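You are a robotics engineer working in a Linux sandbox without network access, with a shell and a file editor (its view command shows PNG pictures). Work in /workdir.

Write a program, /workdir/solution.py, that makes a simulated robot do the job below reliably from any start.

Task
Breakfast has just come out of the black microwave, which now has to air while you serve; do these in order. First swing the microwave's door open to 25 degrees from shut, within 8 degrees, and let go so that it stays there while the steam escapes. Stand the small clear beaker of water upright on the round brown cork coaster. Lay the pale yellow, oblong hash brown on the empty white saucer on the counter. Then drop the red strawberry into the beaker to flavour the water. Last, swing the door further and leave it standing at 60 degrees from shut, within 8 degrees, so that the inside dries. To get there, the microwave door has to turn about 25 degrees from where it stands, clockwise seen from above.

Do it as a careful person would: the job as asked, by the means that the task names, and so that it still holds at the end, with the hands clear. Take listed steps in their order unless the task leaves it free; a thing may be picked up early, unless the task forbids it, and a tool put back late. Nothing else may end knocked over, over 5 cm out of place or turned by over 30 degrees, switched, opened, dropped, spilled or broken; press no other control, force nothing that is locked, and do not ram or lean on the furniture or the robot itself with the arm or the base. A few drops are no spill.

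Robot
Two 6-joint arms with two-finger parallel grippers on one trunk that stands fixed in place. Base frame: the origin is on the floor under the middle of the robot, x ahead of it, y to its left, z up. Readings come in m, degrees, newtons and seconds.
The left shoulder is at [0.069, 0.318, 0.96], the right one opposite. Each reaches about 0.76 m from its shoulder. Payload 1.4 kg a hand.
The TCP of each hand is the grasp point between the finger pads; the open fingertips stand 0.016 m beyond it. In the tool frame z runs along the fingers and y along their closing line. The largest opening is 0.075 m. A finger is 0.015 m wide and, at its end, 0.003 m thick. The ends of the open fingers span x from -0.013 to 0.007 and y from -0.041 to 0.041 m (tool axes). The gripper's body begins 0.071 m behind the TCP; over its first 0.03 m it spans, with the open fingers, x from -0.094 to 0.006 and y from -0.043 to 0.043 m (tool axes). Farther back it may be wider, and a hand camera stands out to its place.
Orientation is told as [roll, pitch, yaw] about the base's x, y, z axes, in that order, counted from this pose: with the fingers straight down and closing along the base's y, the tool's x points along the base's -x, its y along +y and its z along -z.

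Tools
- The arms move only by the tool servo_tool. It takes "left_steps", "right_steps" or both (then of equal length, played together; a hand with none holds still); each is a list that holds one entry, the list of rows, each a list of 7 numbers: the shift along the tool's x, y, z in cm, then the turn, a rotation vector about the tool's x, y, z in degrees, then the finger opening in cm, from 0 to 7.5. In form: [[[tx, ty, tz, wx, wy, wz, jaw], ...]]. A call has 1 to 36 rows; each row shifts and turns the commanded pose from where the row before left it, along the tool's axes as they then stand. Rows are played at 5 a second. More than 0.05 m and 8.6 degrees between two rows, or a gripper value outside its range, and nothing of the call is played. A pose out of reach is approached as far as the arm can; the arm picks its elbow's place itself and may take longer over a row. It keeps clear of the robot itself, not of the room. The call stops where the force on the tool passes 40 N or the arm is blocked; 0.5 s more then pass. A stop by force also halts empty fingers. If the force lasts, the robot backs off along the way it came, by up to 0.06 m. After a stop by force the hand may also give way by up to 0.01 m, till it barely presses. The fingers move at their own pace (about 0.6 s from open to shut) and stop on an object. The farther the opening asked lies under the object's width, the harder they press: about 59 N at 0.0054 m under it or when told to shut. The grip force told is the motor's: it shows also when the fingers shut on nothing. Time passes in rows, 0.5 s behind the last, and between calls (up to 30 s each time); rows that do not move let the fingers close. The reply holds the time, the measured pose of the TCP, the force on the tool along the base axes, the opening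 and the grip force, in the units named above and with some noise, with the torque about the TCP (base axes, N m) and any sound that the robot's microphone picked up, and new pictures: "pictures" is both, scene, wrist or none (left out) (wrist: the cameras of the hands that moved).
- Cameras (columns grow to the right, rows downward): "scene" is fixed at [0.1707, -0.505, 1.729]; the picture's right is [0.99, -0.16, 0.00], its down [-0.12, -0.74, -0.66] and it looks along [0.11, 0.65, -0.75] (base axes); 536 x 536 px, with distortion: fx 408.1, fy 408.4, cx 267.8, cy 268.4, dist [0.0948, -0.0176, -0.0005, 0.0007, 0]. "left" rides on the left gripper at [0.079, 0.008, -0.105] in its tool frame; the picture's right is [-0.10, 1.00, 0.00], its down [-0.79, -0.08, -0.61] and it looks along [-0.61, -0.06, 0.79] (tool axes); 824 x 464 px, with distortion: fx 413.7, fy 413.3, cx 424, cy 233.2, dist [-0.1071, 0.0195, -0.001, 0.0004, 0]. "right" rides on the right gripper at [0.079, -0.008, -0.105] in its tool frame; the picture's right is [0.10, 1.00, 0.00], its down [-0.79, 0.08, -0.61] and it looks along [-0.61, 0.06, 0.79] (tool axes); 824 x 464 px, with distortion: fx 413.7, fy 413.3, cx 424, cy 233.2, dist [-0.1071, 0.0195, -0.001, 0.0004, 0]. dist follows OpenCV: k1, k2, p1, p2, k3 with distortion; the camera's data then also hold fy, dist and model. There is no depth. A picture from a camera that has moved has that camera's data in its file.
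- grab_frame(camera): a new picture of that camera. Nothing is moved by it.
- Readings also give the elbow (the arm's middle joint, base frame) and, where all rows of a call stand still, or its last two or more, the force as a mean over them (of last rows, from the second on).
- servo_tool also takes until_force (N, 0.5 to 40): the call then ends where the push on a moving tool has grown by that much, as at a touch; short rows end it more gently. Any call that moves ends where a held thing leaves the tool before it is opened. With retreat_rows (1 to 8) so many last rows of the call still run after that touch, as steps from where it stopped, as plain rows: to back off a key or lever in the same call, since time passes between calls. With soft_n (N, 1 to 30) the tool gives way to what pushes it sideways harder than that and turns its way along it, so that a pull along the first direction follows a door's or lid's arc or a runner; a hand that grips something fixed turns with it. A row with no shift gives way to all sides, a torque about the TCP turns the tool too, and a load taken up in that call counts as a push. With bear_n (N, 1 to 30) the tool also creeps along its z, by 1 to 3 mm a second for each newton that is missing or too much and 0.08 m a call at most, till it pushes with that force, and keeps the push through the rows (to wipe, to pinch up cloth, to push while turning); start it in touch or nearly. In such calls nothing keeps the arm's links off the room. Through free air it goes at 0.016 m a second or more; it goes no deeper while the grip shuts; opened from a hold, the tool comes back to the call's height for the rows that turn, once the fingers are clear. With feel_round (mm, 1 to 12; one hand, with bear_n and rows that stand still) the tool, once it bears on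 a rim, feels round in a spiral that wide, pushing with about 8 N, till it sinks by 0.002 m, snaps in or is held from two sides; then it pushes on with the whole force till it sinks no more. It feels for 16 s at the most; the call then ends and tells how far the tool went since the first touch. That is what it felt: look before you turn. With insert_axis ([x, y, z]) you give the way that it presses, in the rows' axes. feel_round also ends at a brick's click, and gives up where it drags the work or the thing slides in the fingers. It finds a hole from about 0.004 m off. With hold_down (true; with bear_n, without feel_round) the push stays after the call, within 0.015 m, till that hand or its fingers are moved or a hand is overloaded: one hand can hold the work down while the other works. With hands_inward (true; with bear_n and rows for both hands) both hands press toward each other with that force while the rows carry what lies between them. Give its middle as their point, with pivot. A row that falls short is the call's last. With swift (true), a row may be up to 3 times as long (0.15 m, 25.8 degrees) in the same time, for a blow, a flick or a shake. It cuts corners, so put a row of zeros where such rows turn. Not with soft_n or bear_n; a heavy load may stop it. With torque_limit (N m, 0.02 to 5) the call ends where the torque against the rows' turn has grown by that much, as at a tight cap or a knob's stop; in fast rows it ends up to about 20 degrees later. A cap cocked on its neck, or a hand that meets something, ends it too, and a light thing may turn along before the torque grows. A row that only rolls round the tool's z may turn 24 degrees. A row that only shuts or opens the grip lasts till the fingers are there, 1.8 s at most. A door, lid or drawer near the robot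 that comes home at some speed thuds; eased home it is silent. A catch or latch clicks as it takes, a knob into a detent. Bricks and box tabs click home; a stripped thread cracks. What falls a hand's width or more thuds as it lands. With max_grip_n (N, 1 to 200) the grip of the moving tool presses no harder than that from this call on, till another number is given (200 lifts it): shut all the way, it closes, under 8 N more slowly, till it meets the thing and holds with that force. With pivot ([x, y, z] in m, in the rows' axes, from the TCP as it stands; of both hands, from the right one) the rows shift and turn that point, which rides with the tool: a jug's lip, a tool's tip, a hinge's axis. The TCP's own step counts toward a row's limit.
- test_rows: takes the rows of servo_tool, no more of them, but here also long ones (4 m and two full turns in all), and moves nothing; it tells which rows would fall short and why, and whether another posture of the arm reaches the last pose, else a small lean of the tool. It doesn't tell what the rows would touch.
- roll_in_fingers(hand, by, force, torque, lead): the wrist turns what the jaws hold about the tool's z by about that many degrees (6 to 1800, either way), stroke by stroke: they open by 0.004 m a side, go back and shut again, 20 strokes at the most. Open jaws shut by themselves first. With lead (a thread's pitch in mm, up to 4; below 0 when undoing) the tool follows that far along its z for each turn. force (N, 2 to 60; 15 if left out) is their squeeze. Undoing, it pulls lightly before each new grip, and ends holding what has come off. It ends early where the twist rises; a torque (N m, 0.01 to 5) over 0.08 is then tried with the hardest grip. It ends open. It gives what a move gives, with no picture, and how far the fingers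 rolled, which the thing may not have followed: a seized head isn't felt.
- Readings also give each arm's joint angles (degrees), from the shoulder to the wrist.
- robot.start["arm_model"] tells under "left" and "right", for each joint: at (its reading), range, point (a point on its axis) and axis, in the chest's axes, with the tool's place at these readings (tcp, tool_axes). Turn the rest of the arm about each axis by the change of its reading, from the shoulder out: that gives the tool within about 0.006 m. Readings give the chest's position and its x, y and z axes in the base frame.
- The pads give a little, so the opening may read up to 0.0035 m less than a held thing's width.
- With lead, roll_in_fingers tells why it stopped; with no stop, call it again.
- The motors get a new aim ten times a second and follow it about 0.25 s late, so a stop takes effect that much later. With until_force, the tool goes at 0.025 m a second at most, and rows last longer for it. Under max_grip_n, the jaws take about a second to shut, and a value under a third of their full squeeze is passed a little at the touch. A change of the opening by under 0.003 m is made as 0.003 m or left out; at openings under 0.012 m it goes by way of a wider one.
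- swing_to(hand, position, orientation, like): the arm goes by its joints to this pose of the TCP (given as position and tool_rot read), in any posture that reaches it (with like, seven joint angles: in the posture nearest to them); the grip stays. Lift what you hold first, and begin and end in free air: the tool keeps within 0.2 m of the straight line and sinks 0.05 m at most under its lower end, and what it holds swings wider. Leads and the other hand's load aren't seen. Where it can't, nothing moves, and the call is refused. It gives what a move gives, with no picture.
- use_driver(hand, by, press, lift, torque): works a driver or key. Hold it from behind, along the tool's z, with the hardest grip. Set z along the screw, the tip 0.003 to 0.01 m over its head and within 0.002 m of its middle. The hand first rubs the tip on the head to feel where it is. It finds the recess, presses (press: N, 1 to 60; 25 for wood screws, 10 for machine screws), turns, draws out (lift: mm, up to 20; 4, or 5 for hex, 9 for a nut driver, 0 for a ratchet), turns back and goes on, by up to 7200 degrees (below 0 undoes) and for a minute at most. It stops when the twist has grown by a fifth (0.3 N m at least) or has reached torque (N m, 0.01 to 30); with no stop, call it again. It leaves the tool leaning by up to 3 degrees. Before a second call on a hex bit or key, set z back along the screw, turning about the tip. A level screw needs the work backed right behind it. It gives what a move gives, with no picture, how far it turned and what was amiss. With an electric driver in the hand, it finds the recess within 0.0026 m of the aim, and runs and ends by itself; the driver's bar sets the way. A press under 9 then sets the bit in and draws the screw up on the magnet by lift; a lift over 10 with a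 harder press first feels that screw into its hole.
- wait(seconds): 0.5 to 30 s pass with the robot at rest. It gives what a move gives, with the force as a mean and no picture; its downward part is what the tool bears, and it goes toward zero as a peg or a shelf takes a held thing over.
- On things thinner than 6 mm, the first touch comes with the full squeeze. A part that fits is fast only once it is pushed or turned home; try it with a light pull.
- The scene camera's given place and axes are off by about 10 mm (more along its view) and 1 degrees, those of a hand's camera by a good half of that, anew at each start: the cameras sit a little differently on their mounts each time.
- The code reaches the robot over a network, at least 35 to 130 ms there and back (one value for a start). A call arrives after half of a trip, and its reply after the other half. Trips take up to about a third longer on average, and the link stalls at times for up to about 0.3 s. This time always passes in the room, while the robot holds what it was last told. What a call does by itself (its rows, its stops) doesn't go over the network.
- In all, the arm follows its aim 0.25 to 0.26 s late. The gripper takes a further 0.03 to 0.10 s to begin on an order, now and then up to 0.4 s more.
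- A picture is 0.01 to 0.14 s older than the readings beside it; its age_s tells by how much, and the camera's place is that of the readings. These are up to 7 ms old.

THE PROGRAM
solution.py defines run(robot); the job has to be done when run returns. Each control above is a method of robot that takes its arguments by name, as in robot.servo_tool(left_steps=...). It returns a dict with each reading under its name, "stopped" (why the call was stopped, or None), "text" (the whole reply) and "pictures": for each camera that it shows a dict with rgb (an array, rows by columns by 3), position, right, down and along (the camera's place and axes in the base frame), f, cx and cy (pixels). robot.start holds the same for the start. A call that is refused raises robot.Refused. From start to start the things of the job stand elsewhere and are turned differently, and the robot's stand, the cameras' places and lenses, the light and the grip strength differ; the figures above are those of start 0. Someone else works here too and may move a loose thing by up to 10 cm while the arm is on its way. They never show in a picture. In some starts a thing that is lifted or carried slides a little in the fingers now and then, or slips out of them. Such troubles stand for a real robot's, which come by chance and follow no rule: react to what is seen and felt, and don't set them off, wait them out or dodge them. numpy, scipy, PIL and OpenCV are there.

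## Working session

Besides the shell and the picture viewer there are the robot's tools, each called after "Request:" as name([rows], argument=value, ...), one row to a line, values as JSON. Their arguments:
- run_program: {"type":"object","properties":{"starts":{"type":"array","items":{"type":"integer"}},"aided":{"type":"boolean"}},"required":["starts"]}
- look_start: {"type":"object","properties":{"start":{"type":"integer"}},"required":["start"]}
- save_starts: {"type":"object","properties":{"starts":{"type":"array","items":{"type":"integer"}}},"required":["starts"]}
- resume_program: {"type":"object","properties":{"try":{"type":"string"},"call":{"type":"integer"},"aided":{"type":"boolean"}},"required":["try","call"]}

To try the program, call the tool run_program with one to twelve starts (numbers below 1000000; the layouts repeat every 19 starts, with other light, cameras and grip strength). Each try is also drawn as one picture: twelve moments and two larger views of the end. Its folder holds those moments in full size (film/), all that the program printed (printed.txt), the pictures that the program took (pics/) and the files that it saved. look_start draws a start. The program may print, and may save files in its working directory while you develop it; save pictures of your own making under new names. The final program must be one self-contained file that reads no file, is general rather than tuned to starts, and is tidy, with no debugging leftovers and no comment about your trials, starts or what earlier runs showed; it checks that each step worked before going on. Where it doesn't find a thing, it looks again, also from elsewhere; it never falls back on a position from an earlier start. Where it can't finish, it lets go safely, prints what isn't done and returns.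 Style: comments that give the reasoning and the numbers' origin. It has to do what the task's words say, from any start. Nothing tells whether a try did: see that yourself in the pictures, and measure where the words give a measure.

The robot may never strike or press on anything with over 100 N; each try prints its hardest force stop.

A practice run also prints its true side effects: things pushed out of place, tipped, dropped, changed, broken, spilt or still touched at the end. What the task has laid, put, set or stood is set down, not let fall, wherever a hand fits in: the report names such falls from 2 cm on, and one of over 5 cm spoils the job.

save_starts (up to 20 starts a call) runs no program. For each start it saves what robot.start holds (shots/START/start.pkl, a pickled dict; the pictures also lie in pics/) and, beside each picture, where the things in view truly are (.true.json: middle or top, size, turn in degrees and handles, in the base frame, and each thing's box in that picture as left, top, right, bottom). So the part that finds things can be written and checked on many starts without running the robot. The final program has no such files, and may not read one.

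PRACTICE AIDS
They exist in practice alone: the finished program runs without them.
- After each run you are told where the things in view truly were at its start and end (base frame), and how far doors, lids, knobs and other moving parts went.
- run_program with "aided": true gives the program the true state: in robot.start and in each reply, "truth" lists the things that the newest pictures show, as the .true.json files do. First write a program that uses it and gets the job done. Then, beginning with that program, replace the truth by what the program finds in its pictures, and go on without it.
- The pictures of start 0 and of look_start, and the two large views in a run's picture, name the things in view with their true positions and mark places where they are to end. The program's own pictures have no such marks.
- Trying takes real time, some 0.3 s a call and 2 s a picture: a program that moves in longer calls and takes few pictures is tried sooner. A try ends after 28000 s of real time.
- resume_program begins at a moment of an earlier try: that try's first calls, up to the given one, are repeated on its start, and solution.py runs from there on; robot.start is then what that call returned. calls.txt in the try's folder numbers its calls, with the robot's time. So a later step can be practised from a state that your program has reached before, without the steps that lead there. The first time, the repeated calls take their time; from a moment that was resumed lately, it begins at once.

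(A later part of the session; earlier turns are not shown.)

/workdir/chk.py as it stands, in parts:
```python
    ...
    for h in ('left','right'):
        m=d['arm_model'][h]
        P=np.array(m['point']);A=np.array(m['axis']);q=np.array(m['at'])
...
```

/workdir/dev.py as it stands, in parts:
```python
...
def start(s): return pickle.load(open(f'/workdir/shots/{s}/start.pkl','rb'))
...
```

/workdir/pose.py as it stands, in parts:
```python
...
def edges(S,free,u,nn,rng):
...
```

View /workdir/v/a.png

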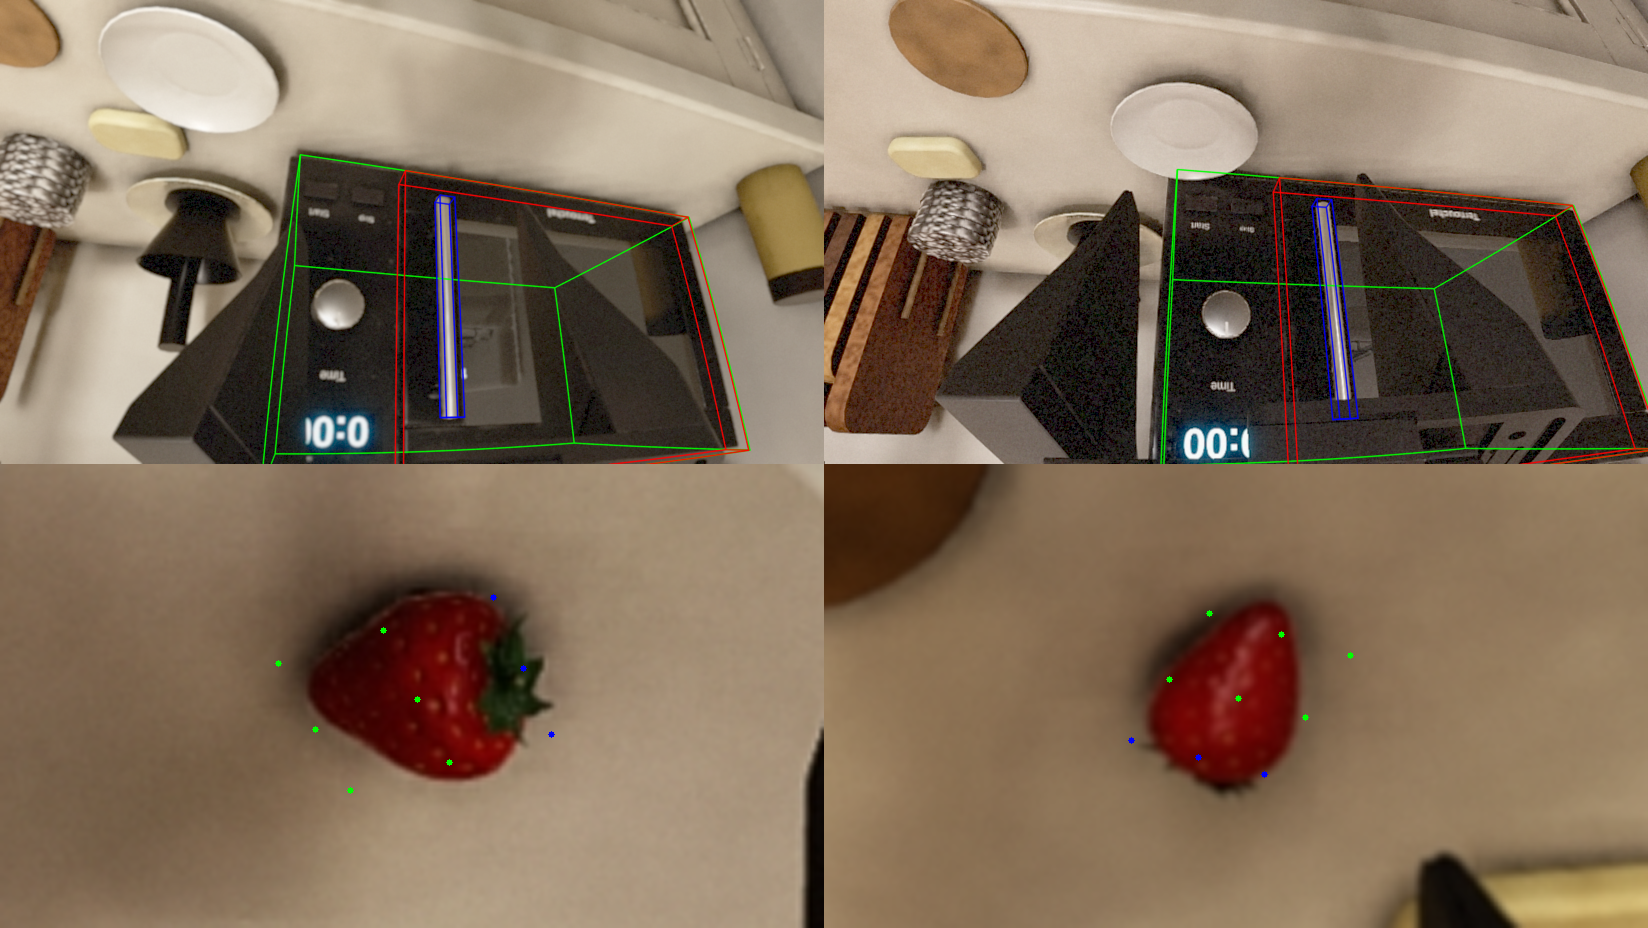

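```bash
mkdir -p /workdir/src; cd /workdir/src; cat > a_geom.py <<'E'
"""Air the microwave, serve the beaker, the hash brown and the strawberry, open the door wider.

The arms' readings are off by several degrees, so nothing is done on them alone. Each
picture of a hand camera is matched with the outlines of the things, and one Kalman filter
estimates from these outlines both where the things are and how the readings err. Grasps
and paths are searched for with a sphere model of the arm against that map. Every step is
checked in a new picture and done again if it did not work.

Lengths are in m and angles in degrees unless a name says otherwise.
"""
import cv2
import numpy as np
from scipy import ndimage
from scipy.optimize import least_squares
from scipy.spatial.transform import Rotation

UP = np.array([0.0, 0.0, 1.0])


class Trouble(Exception):
    """A step did not work this time; the caller may look again and repeat it."""


# ----------------------------------------------------------------------------- geometry

def turn(rotvec):
    """Rotation matrices of rotation vectors (rad)."""
    return Rotation.from_rotvec(rotvec).as_matrix()


def turn_between(start, end):
    """Rotation vectors (rad, base axes) that carry the orientations start to end."""
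    return Rotation.from_matrix(end @ np.swapaxes(start, -1, -2)).as_rotvec()


def about_z(angle):
    return turn(np.multiply.outer(np.radians(angle), UP))


def about_y(angle):
    return turn(np.multiply.outer(np.radians(angle), [0.0, 1.0, 0.0]))


FINGERS_DOWN = np.diag([-1.0, 1.0, -1.0])  # the tool's axes at roll, pitch, yaw = 0


def hand_axes(heading, tilt):
    """Tool axes with a level closing line, the fingers raised by tilt toward the heading."""
    return about_z(heading) @ about_y(-np.asarray(tilt, float)) @ FINGERS_DOWN


def dot(a, b):
    return np.sum(a * b, axis=-1)


def norm(a):
    return np.linalg.norm(a, axis=-1)


def grid(*axes):
    """All combinations of the given values, one flat array for each."""
    return [a.ravel() for a in np.meshgrid(*axes, indexing="ij")]


def straight(start, end, count):
    """count poses on the straight way between two poses, both included."""
    share = np.linspace(0, 1, count)[:, None]
    return (start[0] + share * (end[0] - start[0]),
            turn(share * turn_between(start[1], end[1])) @ start[1])


# --------------------------------------------------------------------------- kinematics
# Link lengths and ranges are those of robot.start["arm_model"], turned back to zero angles.
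# The third of its seven joints is fixed and left out. side is +1 (left) or -1 (right).

SHOULDER = np.array([0.06, 0.30, 0.96])  # on the first joint's axis
SHOULDER_AHEAD, UPPER_ARM, FOREARM, FOREARM_ASIDE, WRIST_LINK = 0.02, 0.264, 0.245, 0.06, 0.074
WRIST_TO_TCP = np.array([0.044, 0.0, 0.1663])  # tool axes
# The given ranges, cut short of the stretched elbow and wrist, where the arm gets unsteady.
JOINT_LOW = np.array([-145.0, -85.0, 26.0, -86.0, 14.0, -116.0])
JOINT_HIGH = np.array([170.0, 115.0, 170.0, 86.5, 166.0, 116.0])


class Chain:
    """The places and axes of an arm's joints at the joint angles q (one row per posture)."""

    def __init__(self, side, q):
        q = np.radians(np.atleast_2d(q))
        sin, cos = (lambda a: np.sin(a)[:, None]), (lambda a: np.cos(a)[:, None])
        out = np.stack([np.cos(q[:, 0]), -side * np.sin(q[:, 0]), 0 * q[:, 0]], axis=-1)
        across = np.cross(UP, out)
        fore, pitch = q[:, 1] + q[:, 2], q[:, 1] + q[:, 2] + q[:, 3]
        link = sin(pitch) * out + cos(pitch) * UP
        self.flap = cos(pitch) * out - sin(pitch) * UP  # along the fifth joint's axis
        self.base = SHOULDER * [1, side, 1] + 0 * out
        self.shoulder = self.base + SHOULDER_AHEAD * out
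        self.elbow = self.shoulder + UPPER_ARM * (sin(q[:, 1]) * out + cos(q[:, 1]) * UP)
        self.bend = self.elbow - FOREARM_ASIDE * (cos(fore) * out - sin(fore) * UP)
        self.knuckle = self.bend + FOREARM * (sin(fore) * out + cos(fore) * UP)
        self.wrist = self.knuckle + WRIST_LINK * link
        z = sin(q[:, 4]) * link - side * cos(q[:, 4]) * across
        x = cos(q[:, 5]) * self.flap - side * sin(q[:, 5]) * np.cross(z, self.flap)
        self.axes = np.stack([x, np.cross(z, x), z], axis=-1)
        self.tcp = self.wrist + self.axes @ WRIST_TO_TCP
        self.joint_axes = np.stack([0 * out - side * UP, across, across, across,
                                    -side * self.flap, -side * z], axis=1)
        self.joint_points = np.stack([self.base, self.shoulder, self.elbow, self.knuckle,
                                      self.wrist, self.wrist], axis=1)

    def jacobian(self):
        """Turn and shift of the TCP (6 rows) for a radian of each joint (6 columns)."""
        shift = np.cross(self.joint_axes, self.tcp[:, None] - self.joint_points)
        return np.swapaxes(np.concatenate([self.joint_axes, shift], axis=-1), 1, 2)


def joints_for(side, tcp, axes):
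    """Joint angles for tool poses, elbow up. Out of reach, the elbow comes out stretched."""
    wrist = tcp - axes @ WRIST_TO_TCP - SHOULDER * [1, side, 1]
    azimuth = np.arctan2(wrist[:, 1], wrist[:, 0])
    out = np.stack([np.cos(azimuth), np.sin(azimuth), 0 * azimuth], axis=-1)
    x, z = axes[..., 0], axes[..., 2]
    pitch = np.arctan2(dot(z, out), z[..., 2]) % (2 * np.pi)
    flap = np.cos(pitch)[:, None] * out - np.sin(pitch)[:, None] * UP
    q5 = np.arccos(np.clip(-side * dot(z, np.cross(UP, out)), -1, 1))
    q6 = np.arctan2(-side * dot(np.cross(flap, x), z), dot(flap, x))
    ahead = dot(wrist, out) - SHOULDER_AHEAD - WRIST_LINK * np.sin(pitch)
    above = wrist[:, 2] - WRIST_LINK * np.cos(pitch)
    fore = np.hypot(FOREARM, FOREARM_ASIDE)
    bend = np.arccos(np.clip((ahead ** 2 + above ** 2 - UPPER_ARM ** 2 - fore ** 2)
                             / (2 * UPPER_ARM * fore), -1, 1))
    q2 = np.arctan2(ahead, above) - np.arctan2(fore * np.sin(bend), UPPER_ARM + fore * np.cos(bend))
    q3 = bend + np.arctan2(FOREARM_ASIDE, FOREARM)
    return np.degrees(np.stack([-side * azimuth, q2, q3, pitch - q2 - q3, q5, q6], axis=-1))


def joint_room(q):
    """Degrees left to the nearest joint limit; below 0 the posture can't be reached."""
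    return np.minimum(q - JOINT_LOW, JOINT_HIGH - q).min(axis=-1)


# How the readings err: a sum of terms, each with a weight of unit variance that the filter
# estimates. The spreads come from comparing readings with poses fitted to pictures: the
# three wrist joints' zeros make most of the 2 to 6 degrees, and at the arm's rest posture
# they turn the tool without shifting it.
JOINT_ZERO_SPREAD = np.radians([0.3, 0.5, 0.3, 2.3, 1.4, 2.0])
REST_POSTURE = [0.0, 8.0, 118.0, 54.0, 90.0, 0.0]
ERROR_TERMS = 17
# What these terms leave over (turn in rad, shift) changes smoothly over about 0.12 m.
LOCAL_SPREAD = np.array([0.005, 0.005, 0.005, 0.0012, 0.0012, 0.0012])
LOCAL_RANGE = 0.12


def error_terms(side, chain):
    """Turn and shift of the true tool from the read one (6 rows) for each term (columns)."""
    count = len(chain.tcp)
    jacobian = chain.jacobian()
    at_rest = Chain(side, REST_POSTURE).jacobian() * np.array([0, 0, 0, 1, 1, 1])[:, None]
    zeros = (jacobian - at_rest) * JOINT_ZERO_SPREAD
    # The hand's weight (about 10 N, 0.05 m out from the wrist) bends the wrist 1 degree per N m.
    lever = (chain.wrist + 0.05 * chain.axes[..., 2])[:, None] - chain.joint_points[:, 3:5]
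    torque = dot(np.cross(lever, -10.0 * UP), chain.joint_axes[:, 3:5])
    sag = jacobian[:, :, 3:5] * np.radians(torque)[:, None]
    unit = np.broadcast_to(np.eye(3), (count, 3, 3))
    swept = np.swapaxes(np.cross(unit, (chain.tcp - chain.base)[:, None]), 1, 2)
    stand_turn = np.concatenate([unit, swept], axis=1) * np.radians(0.4)
    stand_shift = np.concatenate([0 * unit, unit], axis=1) * 0.003
    mount_turn = np.concatenate([chain.axes, 0 * unit], axis=1) * np.radians(0.4)
    return np.concatenate([zeros, sag, stand_turn, stand_shift, mount_turn], axis=2)


E
cat > b_vision.py <<'E'
# ------------------------------------------------------------------------------- things
# Each thing is a convex body, given as points about the middle of its foot, with a rule
# that tells its colour from the counter's. Sizes are measured on the things themselves.
# The rules get three pictures, all as logarithms relative to the counter in the same
# picture, which removes light and colour cast: brightness, red/green and blue/green.

def ring(radius, height, count=48):
    angle = np.linspace(0, 2 * np.pi, count, endpoint=False) + np.pi / count
    return np.stack([radius * np.cos(angle), radius * np.sin(angle), height + 0 * angle], axis=-1)


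def rounded_oblong(length, width, corner, height):
    points = ring(corner, height, 32)
    return points + np.sign(points) * [length / 2 - corner, width / 2 - corner, 0]


def berry_shape():
    """A cone on its side, tip toward -x, a little flattened; x = 0 is its widest part."""
    slices = [(-0.0265, 0.003, 0.008), (-0.0225, 0.0072, 0.009), (-0.013, 0.0122, 0.0115),
              (-0.003, 0.016, 0.014), (0.003, 0.0168, 0.0148), (0.009, 0.0145, 0.016),
              (0.0135, 0.008, 0.017)]  # x, radius, height of the middle
    return np.concatenate([ring(radius, 0, 20)[:, [2, 0, 1]] * [1, 1, 0.87] + [x, 0, height]
                           for x, radius, height in slices])


def block(low, high):
    return np.stack(grid(*zip(low, high)), axis=-1)


def ramp(value, zero, one):
    return np.clip((value - zero) / (one - zero), 0, 1)


def cork_colour(light, red, blue):
    return ramp(red, 0.0, 0.36) * ramp(red, 0.9, 0.7)  # cork is at 0.36, the berry above 1


def potato_colour(light, red, blue):
    return ramp(blue, 0.0, -0.27) * ramp(red, 0.28, 0.18)  # yellow lacks blue, but isn't red


def berry_colour(light, red, blue):
    return np.maximum(ramp(red, 0.2, 1.0) * ramp(blue, -0.5, -0.3), ramp(red, -0.12, -0.35))


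def pale_colour(light, red, blue):
    """China, glass and water are about 0.1 bluer than the beige counter, and not dark."""
    bright = ramp(cv2.erode(light, np.ones((3, 3))), -1.1, -0.7)
    return (np.clip((blue - 0.7 * red) / 0.1, -0.8, 1.8) + 0.8) * bright - 0.8


def steel_colour(light, red, blue):
    return ramp(light, -1.5, -0.4)


def black_colour(light, red, blue):
    return ramp(light, -0.5, -1.7)


class Shape:
    """rough is how far (m) the outline in a picture may lie off the model's."""

    def __init__(self, name, points, colour, rough, headings=(0,)):
        self.name, self.points, self.colour, self.rough = name, points, colour, rough
        self.headings = headings  # to be tried in a search; just one for a round thing
        self.height = points[:, 2].max()
        self.radius = norm(points[:, :2]).max()


BEAKER = Shape("beaker", np.concatenate([ring(0.0222, 0), ring(0.030, 0.080)]),
               pale_colour, 0.0009)
COASTER = Shape("coaster", np.concatenate([ring(0.0455, 0), ring(0.0466, 0.0055)]),
                cork_colour, 0.0003)
SAUCER = Shape("saucer", np.concatenate([ring(0.030, 0), ring(0.0625, 0.0242)]),
               pale_colour, 0.0005)
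HASH_BROWN = Shape("hash brown",
                   np.concatenate([rounded_oblong(0.0805, 0.0555, 0.018, z) for z in (0.003, 0.013)]
                                  + [rounded_oblong(0.075, 0.050, 0.015, z) for z in (0, 0.016)]),
                   potato_colour, 0.0006, range(0, 180, 45))
STRAWBERRY = Shape("strawberry", berry_shape(), berry_colour, 0.001, range(0, 360, 60))
LOOSE_THINGS = (COASTER, SAUCER, HASH_BROWN, STRAWBERRY, BEAKER)

# The microwave in axes of its own: the origin on the counter under the hinge, x into the
# oven, y to the left. The door and its handle turn about z, negatively when it opens.
HANDLE_AT = np.array([-0.038, -0.357, 0.0])
HANDLE_RADIUS, HANDLE_FOOT, HANDLE_TOP = 0.007, 0.065, 0.247
DOOR_BOX = ([0.0, -0.385, 0.015], [0.028, 0.0, 0.297])
OVEN_BOX = ([0.0, -0.493, 0.015], [0.34, 0.0, 0.297])
HANDLE = Shape("handle", np.concatenate([ring(HANDLE_RADIUS, z, 16) + HANDLE_AT
                                         for z in (HANDLE_FOOT, HANDLE_TOP)]), steel_colour, 0.0012)
DOOR = Shape("door", block(*DOOR_BOX), black_colour, 0.002)
OVEN = Shape("microwave", block(*OVEN_BOX), black_colour, 0.003)

COUNTER_HEIGHT = 0.85  # a first guess only: the filter measures it
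# The part of the counter that the hands can work on (x from, x to, y from, y to).
WORKTOP = (0.24, 0.64, -0.33, 0.52)


# ------------------------------------------------------------------------------- vision

# The outer corner of a fingertip, the top of the dark wedge in a picture: x and z are the
# given ends of the fingers, y is from the finger's inner face (half its end's thickness).
FINGERTIP = np.array([0.007, 0.0015, 0.016])
# The finger as its camera sees it, in two convex pieces (tool axes, y from the inner face),
# triangulated from pictures at different openings; and the rail behind the fingers.
FINGER_PIECES = (
    np.array([[0.007, 0, 0.016], [0.007, 0.003, 0.016], [-0.006, 0, 0.016], [-0.006, 0.003, 0.016],
              [0.007, 0.009, -0.013], [0.007, 0, -0.013], [-0.027, 0, -0.013]]),
    np.array([[0.007, 0.009, -0.013], [0.007, 0, -0.013], [-0.027, 0, -0.013], [-0.05, 0, -0.045],
              [0.007, 0.025, -0.05], [0.007, 0.025, -0.07], [0.007, 0, -0.07], [-0.06, 0, -0.07],
              [-0.03, 0.024, -0.05]]))
RAIL = block([-0.03, -0.045, -0.09], [0.007, 0.045, -0.061])


class View:
    """One picture of a hand camera. camera is its estimated true (position, axes)."""

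    def __init__(self, picture, gap):
        self.picture, self.gap = picture, gap
        self.rgb = np.asarray(picture["rgb"], np.float32)
        self.size = np.array(self.rgb.shape[1::-1])
        self.camera = None
        self.free = None  # 1 where the hand is not in the way
        self.channels = None
        self.scores = {}

    def project(self, points, camera=None):
        position, axes = camera or self.camera
        local = (points - position) @ axes
        x, y = np.moveaxis(local[..., :2] / np.maximum(local[..., 2:], 0.005), -1, 0)
        k1, k2, p1, p2, _ = self.picture["dist"]
        r2 = np.minimum(x * x + y * y, 2.0)  # the lens's polynomial holds inside the picture only
        radial = 1 + k1 * r2 + k2 * r2 * r2
        x, y = (x * radial + 2 * p1 * x * y + p2 * (r2 + 2 * np.minimum(x * x, 2.0)),
                y * radial + 2 * p2 * x * y + p1 * (r2 + 2 * np.minimum(y * y, 2.0)))
        pixels = np.stack([self.picture["f"] * x + self.picture["cx"],
                           self.picture["fy"] * y + self.picture["cy"]], axis=-1)
        return np.clip(pixels, -5000, 5000)

    def depth(self, points):
        return (points - self.camera[0]) @ self.camera[1][:, 2]

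    @staticmethod
    def sample(image, pixels):
        """The image's values at the pixels, 0 outside of it."""
        flat = pixels.reshape(-1, pixels.shape[-2], 2).astype(np.float32)
        return cv2.remap(image, flat, None, cv2.INTER_LINEAR).reshape(pixels.shape[:-1])

    def cover(self, points, camera=None):
        """Mask of the convex hull of the points."""
        mask = np.zeros(self.rgb.shape[:2], np.uint8)
        corners = cv2.convexHull(self.project(points, camera).astype(np.float32))
        return cv2.fillConvexPoly(mask, np.round(corners).astype(np.int32), 1)

    def mask_hand(self, mount):
        hand = self.cover(RAIL, mount)
        for piece in FINGER_PIECES:
            for side in (-1, 1):
                hand |= self.cover((piece + [0, self.gap / 2, 0]) * [1, side, 1], mount)
        self.free = 1 - cv2.dilate(hand, np.ones((7, 7))).astype(np.float32)

    def take_colours(self, counter_points, earlier):
        """Sets the channels relative to the counter, and returns the counter's colour."""
        logs = np.log(cv2.GaussianBlur(self.rgb, (0, 0), 1.1) + 8)  # 8: keeps dark grain quiet
        pixels = self.project(counter_points[self.depth(counter_points) > 0.03])
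        reference = earlier
        if len(pixels):
            columns, rows = pixels[self.sample(self.free, pixels) > 0.99].astype(int).T
            seen = logs[rows, columns]
            seen = seen[seen[:, 1] > np.log(70)]  # leave out the black things
            if len(seen) > 60:
                reference = np.median(seen, axis=0)
        red, green, blue = np.moveaxis(logs - reference, -1, 0).astype(np.float32)
        self.channels = (np.ascontiguousarray(green), red - green, blue - green)
        return reference

    def score(self, shape):
        if shape.colour not in self.scores:
            self.scores[shape.colour] = shape.colour(*self.channels).astype(np.float32)
        return self.scores[shape.colour]

    def fingertips(self, mount):
        """Pixels of the two open fingers' tips, or None if they don't stand out."""
        grey = cv2.GaussianBlur(self.rgb.max(axis=2), (0, 0), 0.8)
        dark_or_not = np.log(np.clip(grey, 50, 110))
        down, right = np.mgrid[-10:31, -30:31]
        tips = []
        for side in (-1, 1):
            # A wedge with a steep inner and a slanted outer edge, and a brighter band around it.
            out = side * right
            wedge = (down >= 1) & (out > -2 - 0.25 * down) & (out < 2 + 0.6 * down)
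            band = (((down <= -2) & (abs(right) < 12))
                    | ((down >= 0) & (abs(out + 10.5 + 0.4 * down) < 3.5))
                    | ((down >= 0) & (abs(out - 12 - 0.9 * down) < 4)))
            kernel = (band / band.sum() - wedge / wedge.sum()).astype(np.float32)
            match = cv2.filter2D(dark_or_not, -1, kernel, anchor=(30, 10))
            # The mount is off by 5 mm (15 px) on average; search four times as far.
            expected = self.project((FINGERTIP + [0, self.gap / 2, 0]) * [1, side, 1], mount)
            left, top = expected.astype(int) - 65
            _, best, _, (u, v) = cv2.minMaxLoc(match[top:top + 130, left:left + 130])
            if best < 0.55:  # a black tip before the bright counter gives 0.7 to 0.8
                return None
            u, v = u + left, v + top
            patch = grey[v - 12:v + 14, u - 14:u + 15]
            edge = (np.percentile(patch, 8) + np.median(patch[:6, 6:-6])) / 2
            fine = cv2.resize(patch, None, fx=8, fy=8, interpolation=cv2.INTER_CUBIC) < edge
            labels = ndimage.label(fine)[0]
            rows, columns = np.nonzero(labels == labels[8 * 20, 8 * (14 + side)])
            column = columns[rows < rows.min() + 20].mean()
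            tips.append([u - 14.5 + (column + 0.5) / 8, v - 12.5 + (rows.min() + 0.5) / 8])
        return np.array(tips)


class Sighting:
    """A shape fitted to its outline in one view, starting from the pose (position, axes).

    spread says how far it may be shifted and turned (rad) from there, along and about the
    base axes or those of frame. hidden masks the pixels that other things cover.
    """
    SAMPLES = 64

    def __init__(self, view, shape, position, axes, spread, hidden=0, frame=np.eye(3), reach=12):
        self.view, self.shape = view, shape
        self.position, self.axes = position, axes
        self.free = view.free * (1 - hidden)
        self.visible = self.support = self.filled = 0.0
        self.local = np.zeros((0, 3))
        middle = shape.points.mean(axis=0)
        if view.depth(position + axes @ middle) < 0.04:
            return
        change = np.zeros(6)

        def pose(change):
            step = change * spread
            turned = turn(frame @ step[3:]) @ axes
            return position + frame @ step[:3] + (axes - turned) @ middle, turned

        def misfit(change):
            return np.concatenate([self.residuals(*pose(change)) / self.tolerance, change])

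        for search in (reach, reach * 2 // 3, 5, 4):
            if not self.find_edges(search):
                return
            change = least_squares(misfit, change, loss="cauchy", max_nfev=12).x
            self.position, self.axes = pose(change)
        good = abs(self.residuals(self.position, self.axes)) < 2 * self.tolerance
        self.local, self.edges, self.normals = self.local[good], self.edges[good], self.normals[good]
        self.support = good.sum() / (self.visible * self.SAMPLES)
        inside = view.cover(shape.points @ self.axes.T + self.position) * self.free
        self.filled = (view.score(shape) * inside).sum() / max(inside.sum(), 1)

    def residuals(self, position, axes, camera=None):
        """Pixels from the model's outline to the edges found, along the outline's normals."""
        pixels = self.view.project(self.local @ axes.T + position, camera)
        return dot(pixels - self.edges, self.normals)

    def outline(self):
        """Evenly spaced points of the outline: model points, pixels and outward normals."""
        view, points = self.view, self.shape.points
        corners = view.project(points @ self.axes.T + self.position)
        hull = cv2.convexHull(corners.astype(np.float32), returnPoints=False).ravel()
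        hull = np.append(hull, hull[0])
        sides = np.diff(corners[hull], axis=0)
        along = np.append(0, np.cumsum(norm(sides) + 1e-9))
        at = (np.arange(self.SAMPLES) + 0.5) / self.SAMPLES * along[-1]
        side = np.searchsorted(along, at) - 1
        share = ((at - along[side]) / np.diff(along)[side])[:, None]
        local = points[hull[side]] * (1 - share) + points[hull[side + 1]] * share
        pixels = view.project(local @ self.axes.T + self.position)
        normals = sides[side][:, ::-1] * [1, -1] / (norm(sides[side])[:, None] + 1e-9)
        return local, pixels, normals * np.sign(dot(normals, pixels - pixels.mean(axis=0)).sum())

    def find_edges(self, search):
        """Looks across the outline, search pixels either way, for the drop in the colour score."""
        view = self.view
        local, pixels, normals = self.outline()
        steps = np.arange(-search - 4, search + 4.1, 0.5)
        tangents = normals[:, ::-1] * [1, -1]
        lines = pixels[:, None] + steps[:, None] * normals[:, None]
        # Five lines side by side average the grain away.
        profile = np.mean([view.sample(view.score(self.shape), lines + k * tangents[:, None])
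                           for k in (-3, -1.5, 0, 1.5, 3)], axis=0)
        weights = np.array([1, 2, 3, 4, 4, 3, 2, 1]) / 20
        windows = np.lib.stride_tricks.sliding_window_view
        drop = windows(profile, 17, axis=1) @ np.concatenate([weights, [0], -weights])
        clear = windows(view.sample(self.free, lines), 17, axis=1).min(axis=-1) > 0.99
        steps = steps[8:-8]
        peak = clear[:, :-2] & clear[:, 2:] & (drop[:, 1:-1] >= np.maximum(drop[:, :-2], drop[:, 2:]))
        # Of several edges the nearer one counts for more.
        merit = np.minimum(drop[:, 1:-1], 0.8) * peak * np.exp(-0.5 * (steps[1:-1] / search) ** 2)
        row, best = np.arange(self.SAMPLES), merit.argmax(axis=1) + 1
        before, top, after = drop[row, best - 1], drop[row, best], drop[row, best + 1]
        offset = steps[best] + 0.25 * (before - after) / np.minimum(before - 2 * top + after, -1e-6)
        seen = clear[:, 2 * search]
        found = seen & (merit.max(axis=1) > 0) & (top > 0.25)
        self.visible = seen.mean()
        self.local, self.normals = local[found], normals[found]
        self.edges = (pixels + offset[:, None] * normals)[found]
        depth = np.median(view.depth(local @ self.axes.T + self.position))
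        self.tolerance = 0.5 + self.shape.rough * view.picture["f"] / max(depth, 0.04)  # pixels
        return found.sum() >= 6

    def convincing(self, visible, support):
        return self.visible >= visible and self.support >= support and self.filled > 0.3

    @property
    def heading(self):
        return np.degrees(np.arctan2(self.axes[1, 0], self.axes[0, 0]))


def likely_places(view, shape, level):
    """Up to three places on the worktop where a patch has the shape's colour and size."""
    step = 0.003
    x, y = np.arange(WORKTOP[0] - 0.1, WORKTOP[1] + 0.1, step), \
        np.arange(WORKTOP[2] - 0.1, WORKTOP[3] + 0.1, step)
    height = level + shape.height * (1 if shape is SAUCER else 0.5)
    plane = np.stack(grid(x, y, [height]), axis=-1).reshape(len(x), len(y), 3)
    pixels = view.project(plane)
    free = view.sample(view.free, pixels) * (view.depth(plane) > 0.04)
    score = view.sample(view.score(shape), pixels) * free
    away = norm(np.moveaxis(np.mgrid[-30:31, -30:31], 0, -1)) * step

    def mean_over(region):
        kernel = (region / region.sum()).astype(np.float32)
        share = cv2.filter2D(free.astype(np.float32), -1, kernel)
        return cv2.filter2D(score.astype(np.float32), -1, kernel) / np.maximum(share, 0.3), share

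    inner, share = mean_over(away < 0.8 * min(shape.radius, abs(shape.points[:, 1]).max()))
    outer, _ = mean_over((away > shape.radius + 0.006) & (away < shape.radius + 0.02))
    contrast = (inner - np.maximum(outer, -0.3)) * ramp(share, 0.3, 0.8) * (inner > 0.25)
    on_top = ((plane[..., 0] > WORKTOP[0]) & (plane[..., 0] < WORKTOP[1])
              & (plane[..., 1] > WORKTOP[2]) & (plane[..., 1] < WORKTOP[3]))
    peaks = on_top & (contrast > 0.25) & (contrast == ndimage.maximum_filter(contrast, 15))
    return plane[peaks][np.argsort(-contrast[peaks])[:3]] * [1, 1, 0] + level * UP


def likely_handle(view, places):
    """Index of the place (foot on the counter) that best shows a bright upright bar on black."""
    sideways = np.cross(UP, places - view.camera[0])
    sideways = 2.2 * HANDLE_RADIUS * sideways / norm(sideways)[:, None]
    along = np.linspace(HANDLE_FOOT + 0.004, HANDLE_TOP - 0.004, 14)
    heights = np.concatenate([along, [HANDLE_FOOT - 0.01, HANDLE_TOP + 0.01]])
    bar = places[:, None] + heights[:, None] * UP
    score = view.score(HANDLE)
    middle, left, right = (view.sample(score, view.project(bar + k * sideways[:, None]))
                           for k in (0, 1, -1))
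    ridge = (middle - np.maximum(left, right)) * view.sample(view.free, view.project(bar))
    ridge *= view.depth(bar) > 0.04
    # The bar must be there all along its length, and must stop at its ends.
    merit = np.clip(ridge[:, :-2], 0, 0.5).mean(axis=1) - 0.2 * np.clip(ridge[:, -2:], 0, 0.5).sum(axis=1)
    return merit.argmax()


E
```

```text
(no output)
```

```bash
cd /workdir && ls -la . src exp && cat src/a_geom.py
```

```text
.:
total 99860
drwxr-xr-x  9 agent agent      4096 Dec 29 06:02 .
drwxr-xr-x 22 root  root       4096 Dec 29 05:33 ..
-rw-r--r--  1 agent agent      1091 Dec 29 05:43 chk.py
-rw-r--r--  1 agent agent       882 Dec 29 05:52 col.py
-rw-r--r--  1 agent agent      3295 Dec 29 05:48 dev.py
-rw-r--r--  1 agent agent      2239 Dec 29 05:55 err.py
-rw-r--r--  1 agent agent      2164 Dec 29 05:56 err2.py
-rw-r--r--  1 agent agent      2455 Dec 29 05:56 err3.py
drwxr-xr-x  2 agent agent      4096 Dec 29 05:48 exp
-rw-r--r--  1 agent agent      2192 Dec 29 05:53 fing.py
drwxr-xr-x  2 agent agent      4096 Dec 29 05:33 pics
-rw-r--r--  1 agent agent      6155 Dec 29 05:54 pose.py
-rw-r--r--  1 agent agent 102159733 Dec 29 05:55 poses.pkl
drwxr-xr-x  7 agent agent      4096 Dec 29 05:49 runs
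-rw-r--r--  1 agent agent      2253 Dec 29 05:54 shape.py
-rw-r--r--  1 agent agent       478 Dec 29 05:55 shapes.pkl
drwxr-xr-x 21 agent agent      4096 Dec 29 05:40 shots
-rw-r--r--  1 agent agent      4062 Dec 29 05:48 solution.py
drwxr-xr-x  2 agent agent      4096 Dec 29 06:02 src
drwxr-xr-x  3 agent agent      4096 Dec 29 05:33 start0
-rw-r--r--  1 agent agent       729 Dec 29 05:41 summ.py
drwxr-xr-x  2 agent agent      4096 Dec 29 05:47 v

exp:
total 20
drwxr-xr-x 2 agent agent 4096 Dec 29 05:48 .
drwxr-xr-x 9 agent agent 4096 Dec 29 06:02 ..
-rw-r--r-- 1 agent agent 1237 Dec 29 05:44 e1.py
-rw-r--r-- 1 agent agent 1059 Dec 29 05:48 e2.py
-rw-r--r-- 1 agent agent 3003 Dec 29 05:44 lib0.py

src:
total 36
drwxr-xr-x 2 agent agent  4096 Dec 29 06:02 .
drwxr-xr-x 9 agent agent  4096 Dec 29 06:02 ..
-rw-r--r-- 1 agent agent  7971 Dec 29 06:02 a_geom.py
-rw-r--r-- 1 agent agent 18251 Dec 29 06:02 b_vision.py
"""Air the microwave, serve the beaker, the hash brown and the strawberry, open the door wider.

The arms' readings are off by several degrees, so nothing is done on them alone. Each
picture of a hand camera is matched with the outlines of the things, and one Kalman filter
estimates from these outlines both where the things are and how the readings err. Grasps
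and paths are searched for with a sphere model of the arm against that map. Every step is
checked in a new picture and done again if it did not work.

Lengths are in m and angles in degrees unless a name says otherwise.
"""
import cv2
import numpy as np
from scipy import ndimage
from scipy.optimize import least_squares
from scipy.spatial.transform import Rotation

UP = np.array([0.0, 0.0, 1.0])


class Trouble(Exception):
    """A step did not work this time; the caller may look again and repeat it."""


# ----------------------------------------------------------------------------- geometry

def turn(rotvec):
    """Rotation matrices of rotation vectors (rad)."""
    return Rotation.from_rotvec(rotvec).as_matrix()


def turn_between(start, end):
    """Rotation vectors (rad, base axes) that carry the orientations start to end."""
    return Rotation.from_matrix(end @ np.swapaxes(start, -1, -2)).as_rotvec()


def about_z(angle):
    return turn(np.multiply.outer(np.radians(angle), UP))


def about_y(angle):
    return turn(np.multiply.outer(np.radians(angle), [0.0, 1.0, 0.0]))


FINGERS_DOWN = np.diag([-1.0, 1.0, -1.0])  # the tool's axes at roll, pitch, yaw = 0


def hand_axes(heading, tilt):
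    """Tool axes with a level closing line, the fingers raised by tilt toward the heading."""
    return about_z(heading) @ about_y(-np.asarray(tilt, float)) @ FINGERS_DOWN


def dot(a, b):
    return np.sum(a * b, axis=-1)


def norm(a):
    return np.linalg.norm(a, axis=-1)


def grid(*axes):
    """All combinations of the given values, one flat array for each."""
    return [a.ravel() for a in np.meshgrid(*axes, indexing="ij")]


def straight(start, end, count):
    """count poses on the straight way between two poses, both included."""
    share = np.linspace(0, 1, count)[:, None]
    return (start[0] + share * (end[0] - start[0]),
            turn(share * turn_between(start[1], end[1])) @ start[1])


# --------------------------------------------------------------------------- kinematics
# Link lengths and ranges are those of robot.start["arm_model"], turned back to zero angles.
# The third of its seven joints is fixed and left out. side is +1 (left) or -1 (right).

SHOULDER = np.array([0.06, 0.30, 0.96])  # on the first joint's axis
SHOULDER_AHEAD, UPPER_ARM, FOREARM, FOREARM_ASIDE, WRIST_LINK = 0.02, 0.264, 0.245, 0.06, 0.074
WRIST_TO_TCP = np.array([0.044, 0.0, 0.1663])  # tool axes
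# The given ranges, cut short of the stretched elbow and wrist, where the arm gets unsteady.
JOINT_LOW = np.array([-145.0, -85.0, 26.0, -86.0, 14.0, -116.0])
JOINT_HIGH = np.array([170.0, 115.0, 170.0, 86.5, 166.0, 116.0])


class Chain:
    """The places and axes of an arm's joints at the joint angles q (one row per posture)."""

    def __init__(self, side, q):
        q = np.radians(np.atleast_2d(q))
        sin, cos = (lambda a: np.sin(a)[:, None]), (lambda a: np.cos(a)[:, None])
        out = np.stack([np.cos(q[:, 0]), -side * np.sin(q[:, 0]), 0 * q[:, 0]], axis=-1)
        across = np.cross(UP, out)
        fore, pitch = q[:, 1] + q[:, 2], q[:, 1] + q[:, 2] + q[:, 3]
        link = sin(pitch) * out + cos(pitch) * UP
        self.flap = cos(pitch) * out - sin(pitch) * UP  # along the fifth joint's axis
        self.base = SHOULDER * [1, side, 1] + 0 * out
        self.shoulder = self.base + SHOULDER_AHEAD * out
        self.elbow = self.shoulder + UPPER_ARM * (sin(q[:, 1]) * out + cos(q[:, 1]) * UP)
        self.bend = self.elbow - FOREARM_ASIDE * (cos(fore) * out - sin(fore) * UP)
        self.knuckle = self.bend + FOREARM * (sin(fore) * out + cos(fore) * UP)
        self.wrist = self.knuckle + WRIST_LINK * link
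        z = sin(q[:, 4]) * link - side * cos(q[:, 4]) * across
        x = cos(q[:, 5]) * self.flap - side * sin(q[:, 5]) * np.cross(z, self.flap)
        self.axes = np.stack([x, np.cross(z, x), z], axis=-1)
        self.tcp = self.wrist + self.axes @ WRIST_TO_TCP
        self.joint_axes = np.stack([0 * out - side * UP, across, across, across,
                                    -side * self.flap, -side * z], axis=1)
        self.joint_points = np.stack([self.base, self.shoulder, self.elbow, self.knuckle,
                                      self.wrist, self.wrist], axis=1)

    def jacobian(self):
        """Turn and shift of the TCP (6 rows) for a radian of each joint (6 columns)."""
        shift = np.cross(self.joint_axes, self.tcp[:, None] - self.joint_points)
        return np.swapaxes(np.concatenate([self.joint_axes, shift], axis=-1), 1, 2)


def joints_for(side, tcp, axes):
    """Joint angles for tool poses, elbow up. Out of reach, the elbow comes out stretched."""
    wrist = tcp - axes @ WRIST_TO_TCP - SHOULDER * [1, side, 1]
    azimuth = np.arctan2(wrist[:, 1], wrist[:, 0])
    out = np.stack([np.cos(azimuth), np.sin(azimuth), 0 * azimuth], axis=-1)
    x, z = axes[..., 0], axes[..., 2]
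    pitch = np.arctan2(dot(z, out), z[..., 2]) % (2 * np.pi)
    flap = np.cos(pitch)[:, None] * out - np.sin(pitch)[:, None] * UP
    q5 = np.arccos(np.clip(-side * dot(z, np.cross(UP, out)), -1, 1))
    q6 = np.arctan2(-side * dot(np.cross(flap, x), z), dot(flap, x))
    ahead = dot(wrist, out) - SHOULDER_AHEAD - WRIST_LINK * np.sin(pitch)
    above = wrist[:, 2] - WRIST_LINK * np.cos(pitch)
    fore = np.hypot(FOREARM, FOREARM_ASIDE)
    bend = np.arccos(np.clip((ahead ** 2 + above ** 2 - UPPER_ARM ** 2 - fore ** 2)
                             / (2 * UPPER_ARM * fore), -1, 1))
    q2 = np.arctan2(ahead, above) - np.arctan2(fore * np.sin(bend), UPPER_ARM + fore * np.cos(bend))
    q3 = bend + np.arctan2(FOREARM_ASIDE, FOREARM)
    return np.degrees(np.stack([-side * azimuth, q2, q3, pitch - q2 - q3, q5, q6], axis=-1))


def joint_room(q):
    """Degrees left to the nearest joint limit; below 0 the posture can't be reached."""
    return np.minimum(q - JOINT_LOW, JOINT_HIGH - q).min(axis=-1)


# How the readings err: a sum of terms, each with a weight of unit variance that the filter
# estimates. The spreads come from comparing readings with poses fitted to pictures: the
# three wrist joints' zeros make most of the 2 to 6 degrees, and at the arm's rest posture
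# they turn the tool without shifting it.
JOINT_ZERO_SPREAD = np.radians([0.3, 0.5, 0.3, 2.3, 1.4, 2.0])
REST_POSTURE = [0.0, 8.0, 118.0, 54.0, 90.0, 0.0]
ERROR_TERMS = 17
# What these terms leave over (turn in rad, shift) changes smoothly over about 0.12 m.
LOCAL_SPREAD = np.array([0.005, 0.005, 0.005, 0.0012, 0.0012, 0.0012])
LOCAL_RANGE = 0.12


def error_terms(side, chain):
    """Turn and shift of the true tool from the read one (6 rows) for each term (columns)."""
    count = len(chain.tcp)
    jacobian = chain.jacobian()
    at_rest = Chain(side, REST_POSTURE).jacobian() * np.array([0, 0, 0, 1, 1, 1])[:, None]
    zeros = (jacobian - at_rest) * JOINT_ZERO_SPREAD
    # The hand's weight (about 10 N, 0.05 m out from the wrist) bends the wrist 1 degree per N m.
    lever = (chain.wrist + 0.05 * chain.axes[..., 2])[:, None] - chain.joint_points[:, 3:5]
    torque = dot(np.cross(lever, -10.0 * UP), chain.joint_axes[:, 3:5])
    sag = jacobian[:, :, 3:5] * np.radians(torque)[:, None]
    unit = np.broadcast_to(np.eye(3), (count, 3, 3))
    swept = np.swapaxes(np.cross(unit, (chain.tcp - chain.base)[:, None]), 1, 2)
    stand_turn = np.concatenate([unit, swept], axis=1) * np.radians(0.4)
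    stand_shift = np.concatenate([0 * unit, unit], axis=1) * 0.003
    mount_turn = np.concatenate([chain.axes, 0 * unit], axis=1) * np.radians(0.4)
    return np.concatenate([zeros, sag, stand_turn, stand_shift, mount_turn], axis=2)
```

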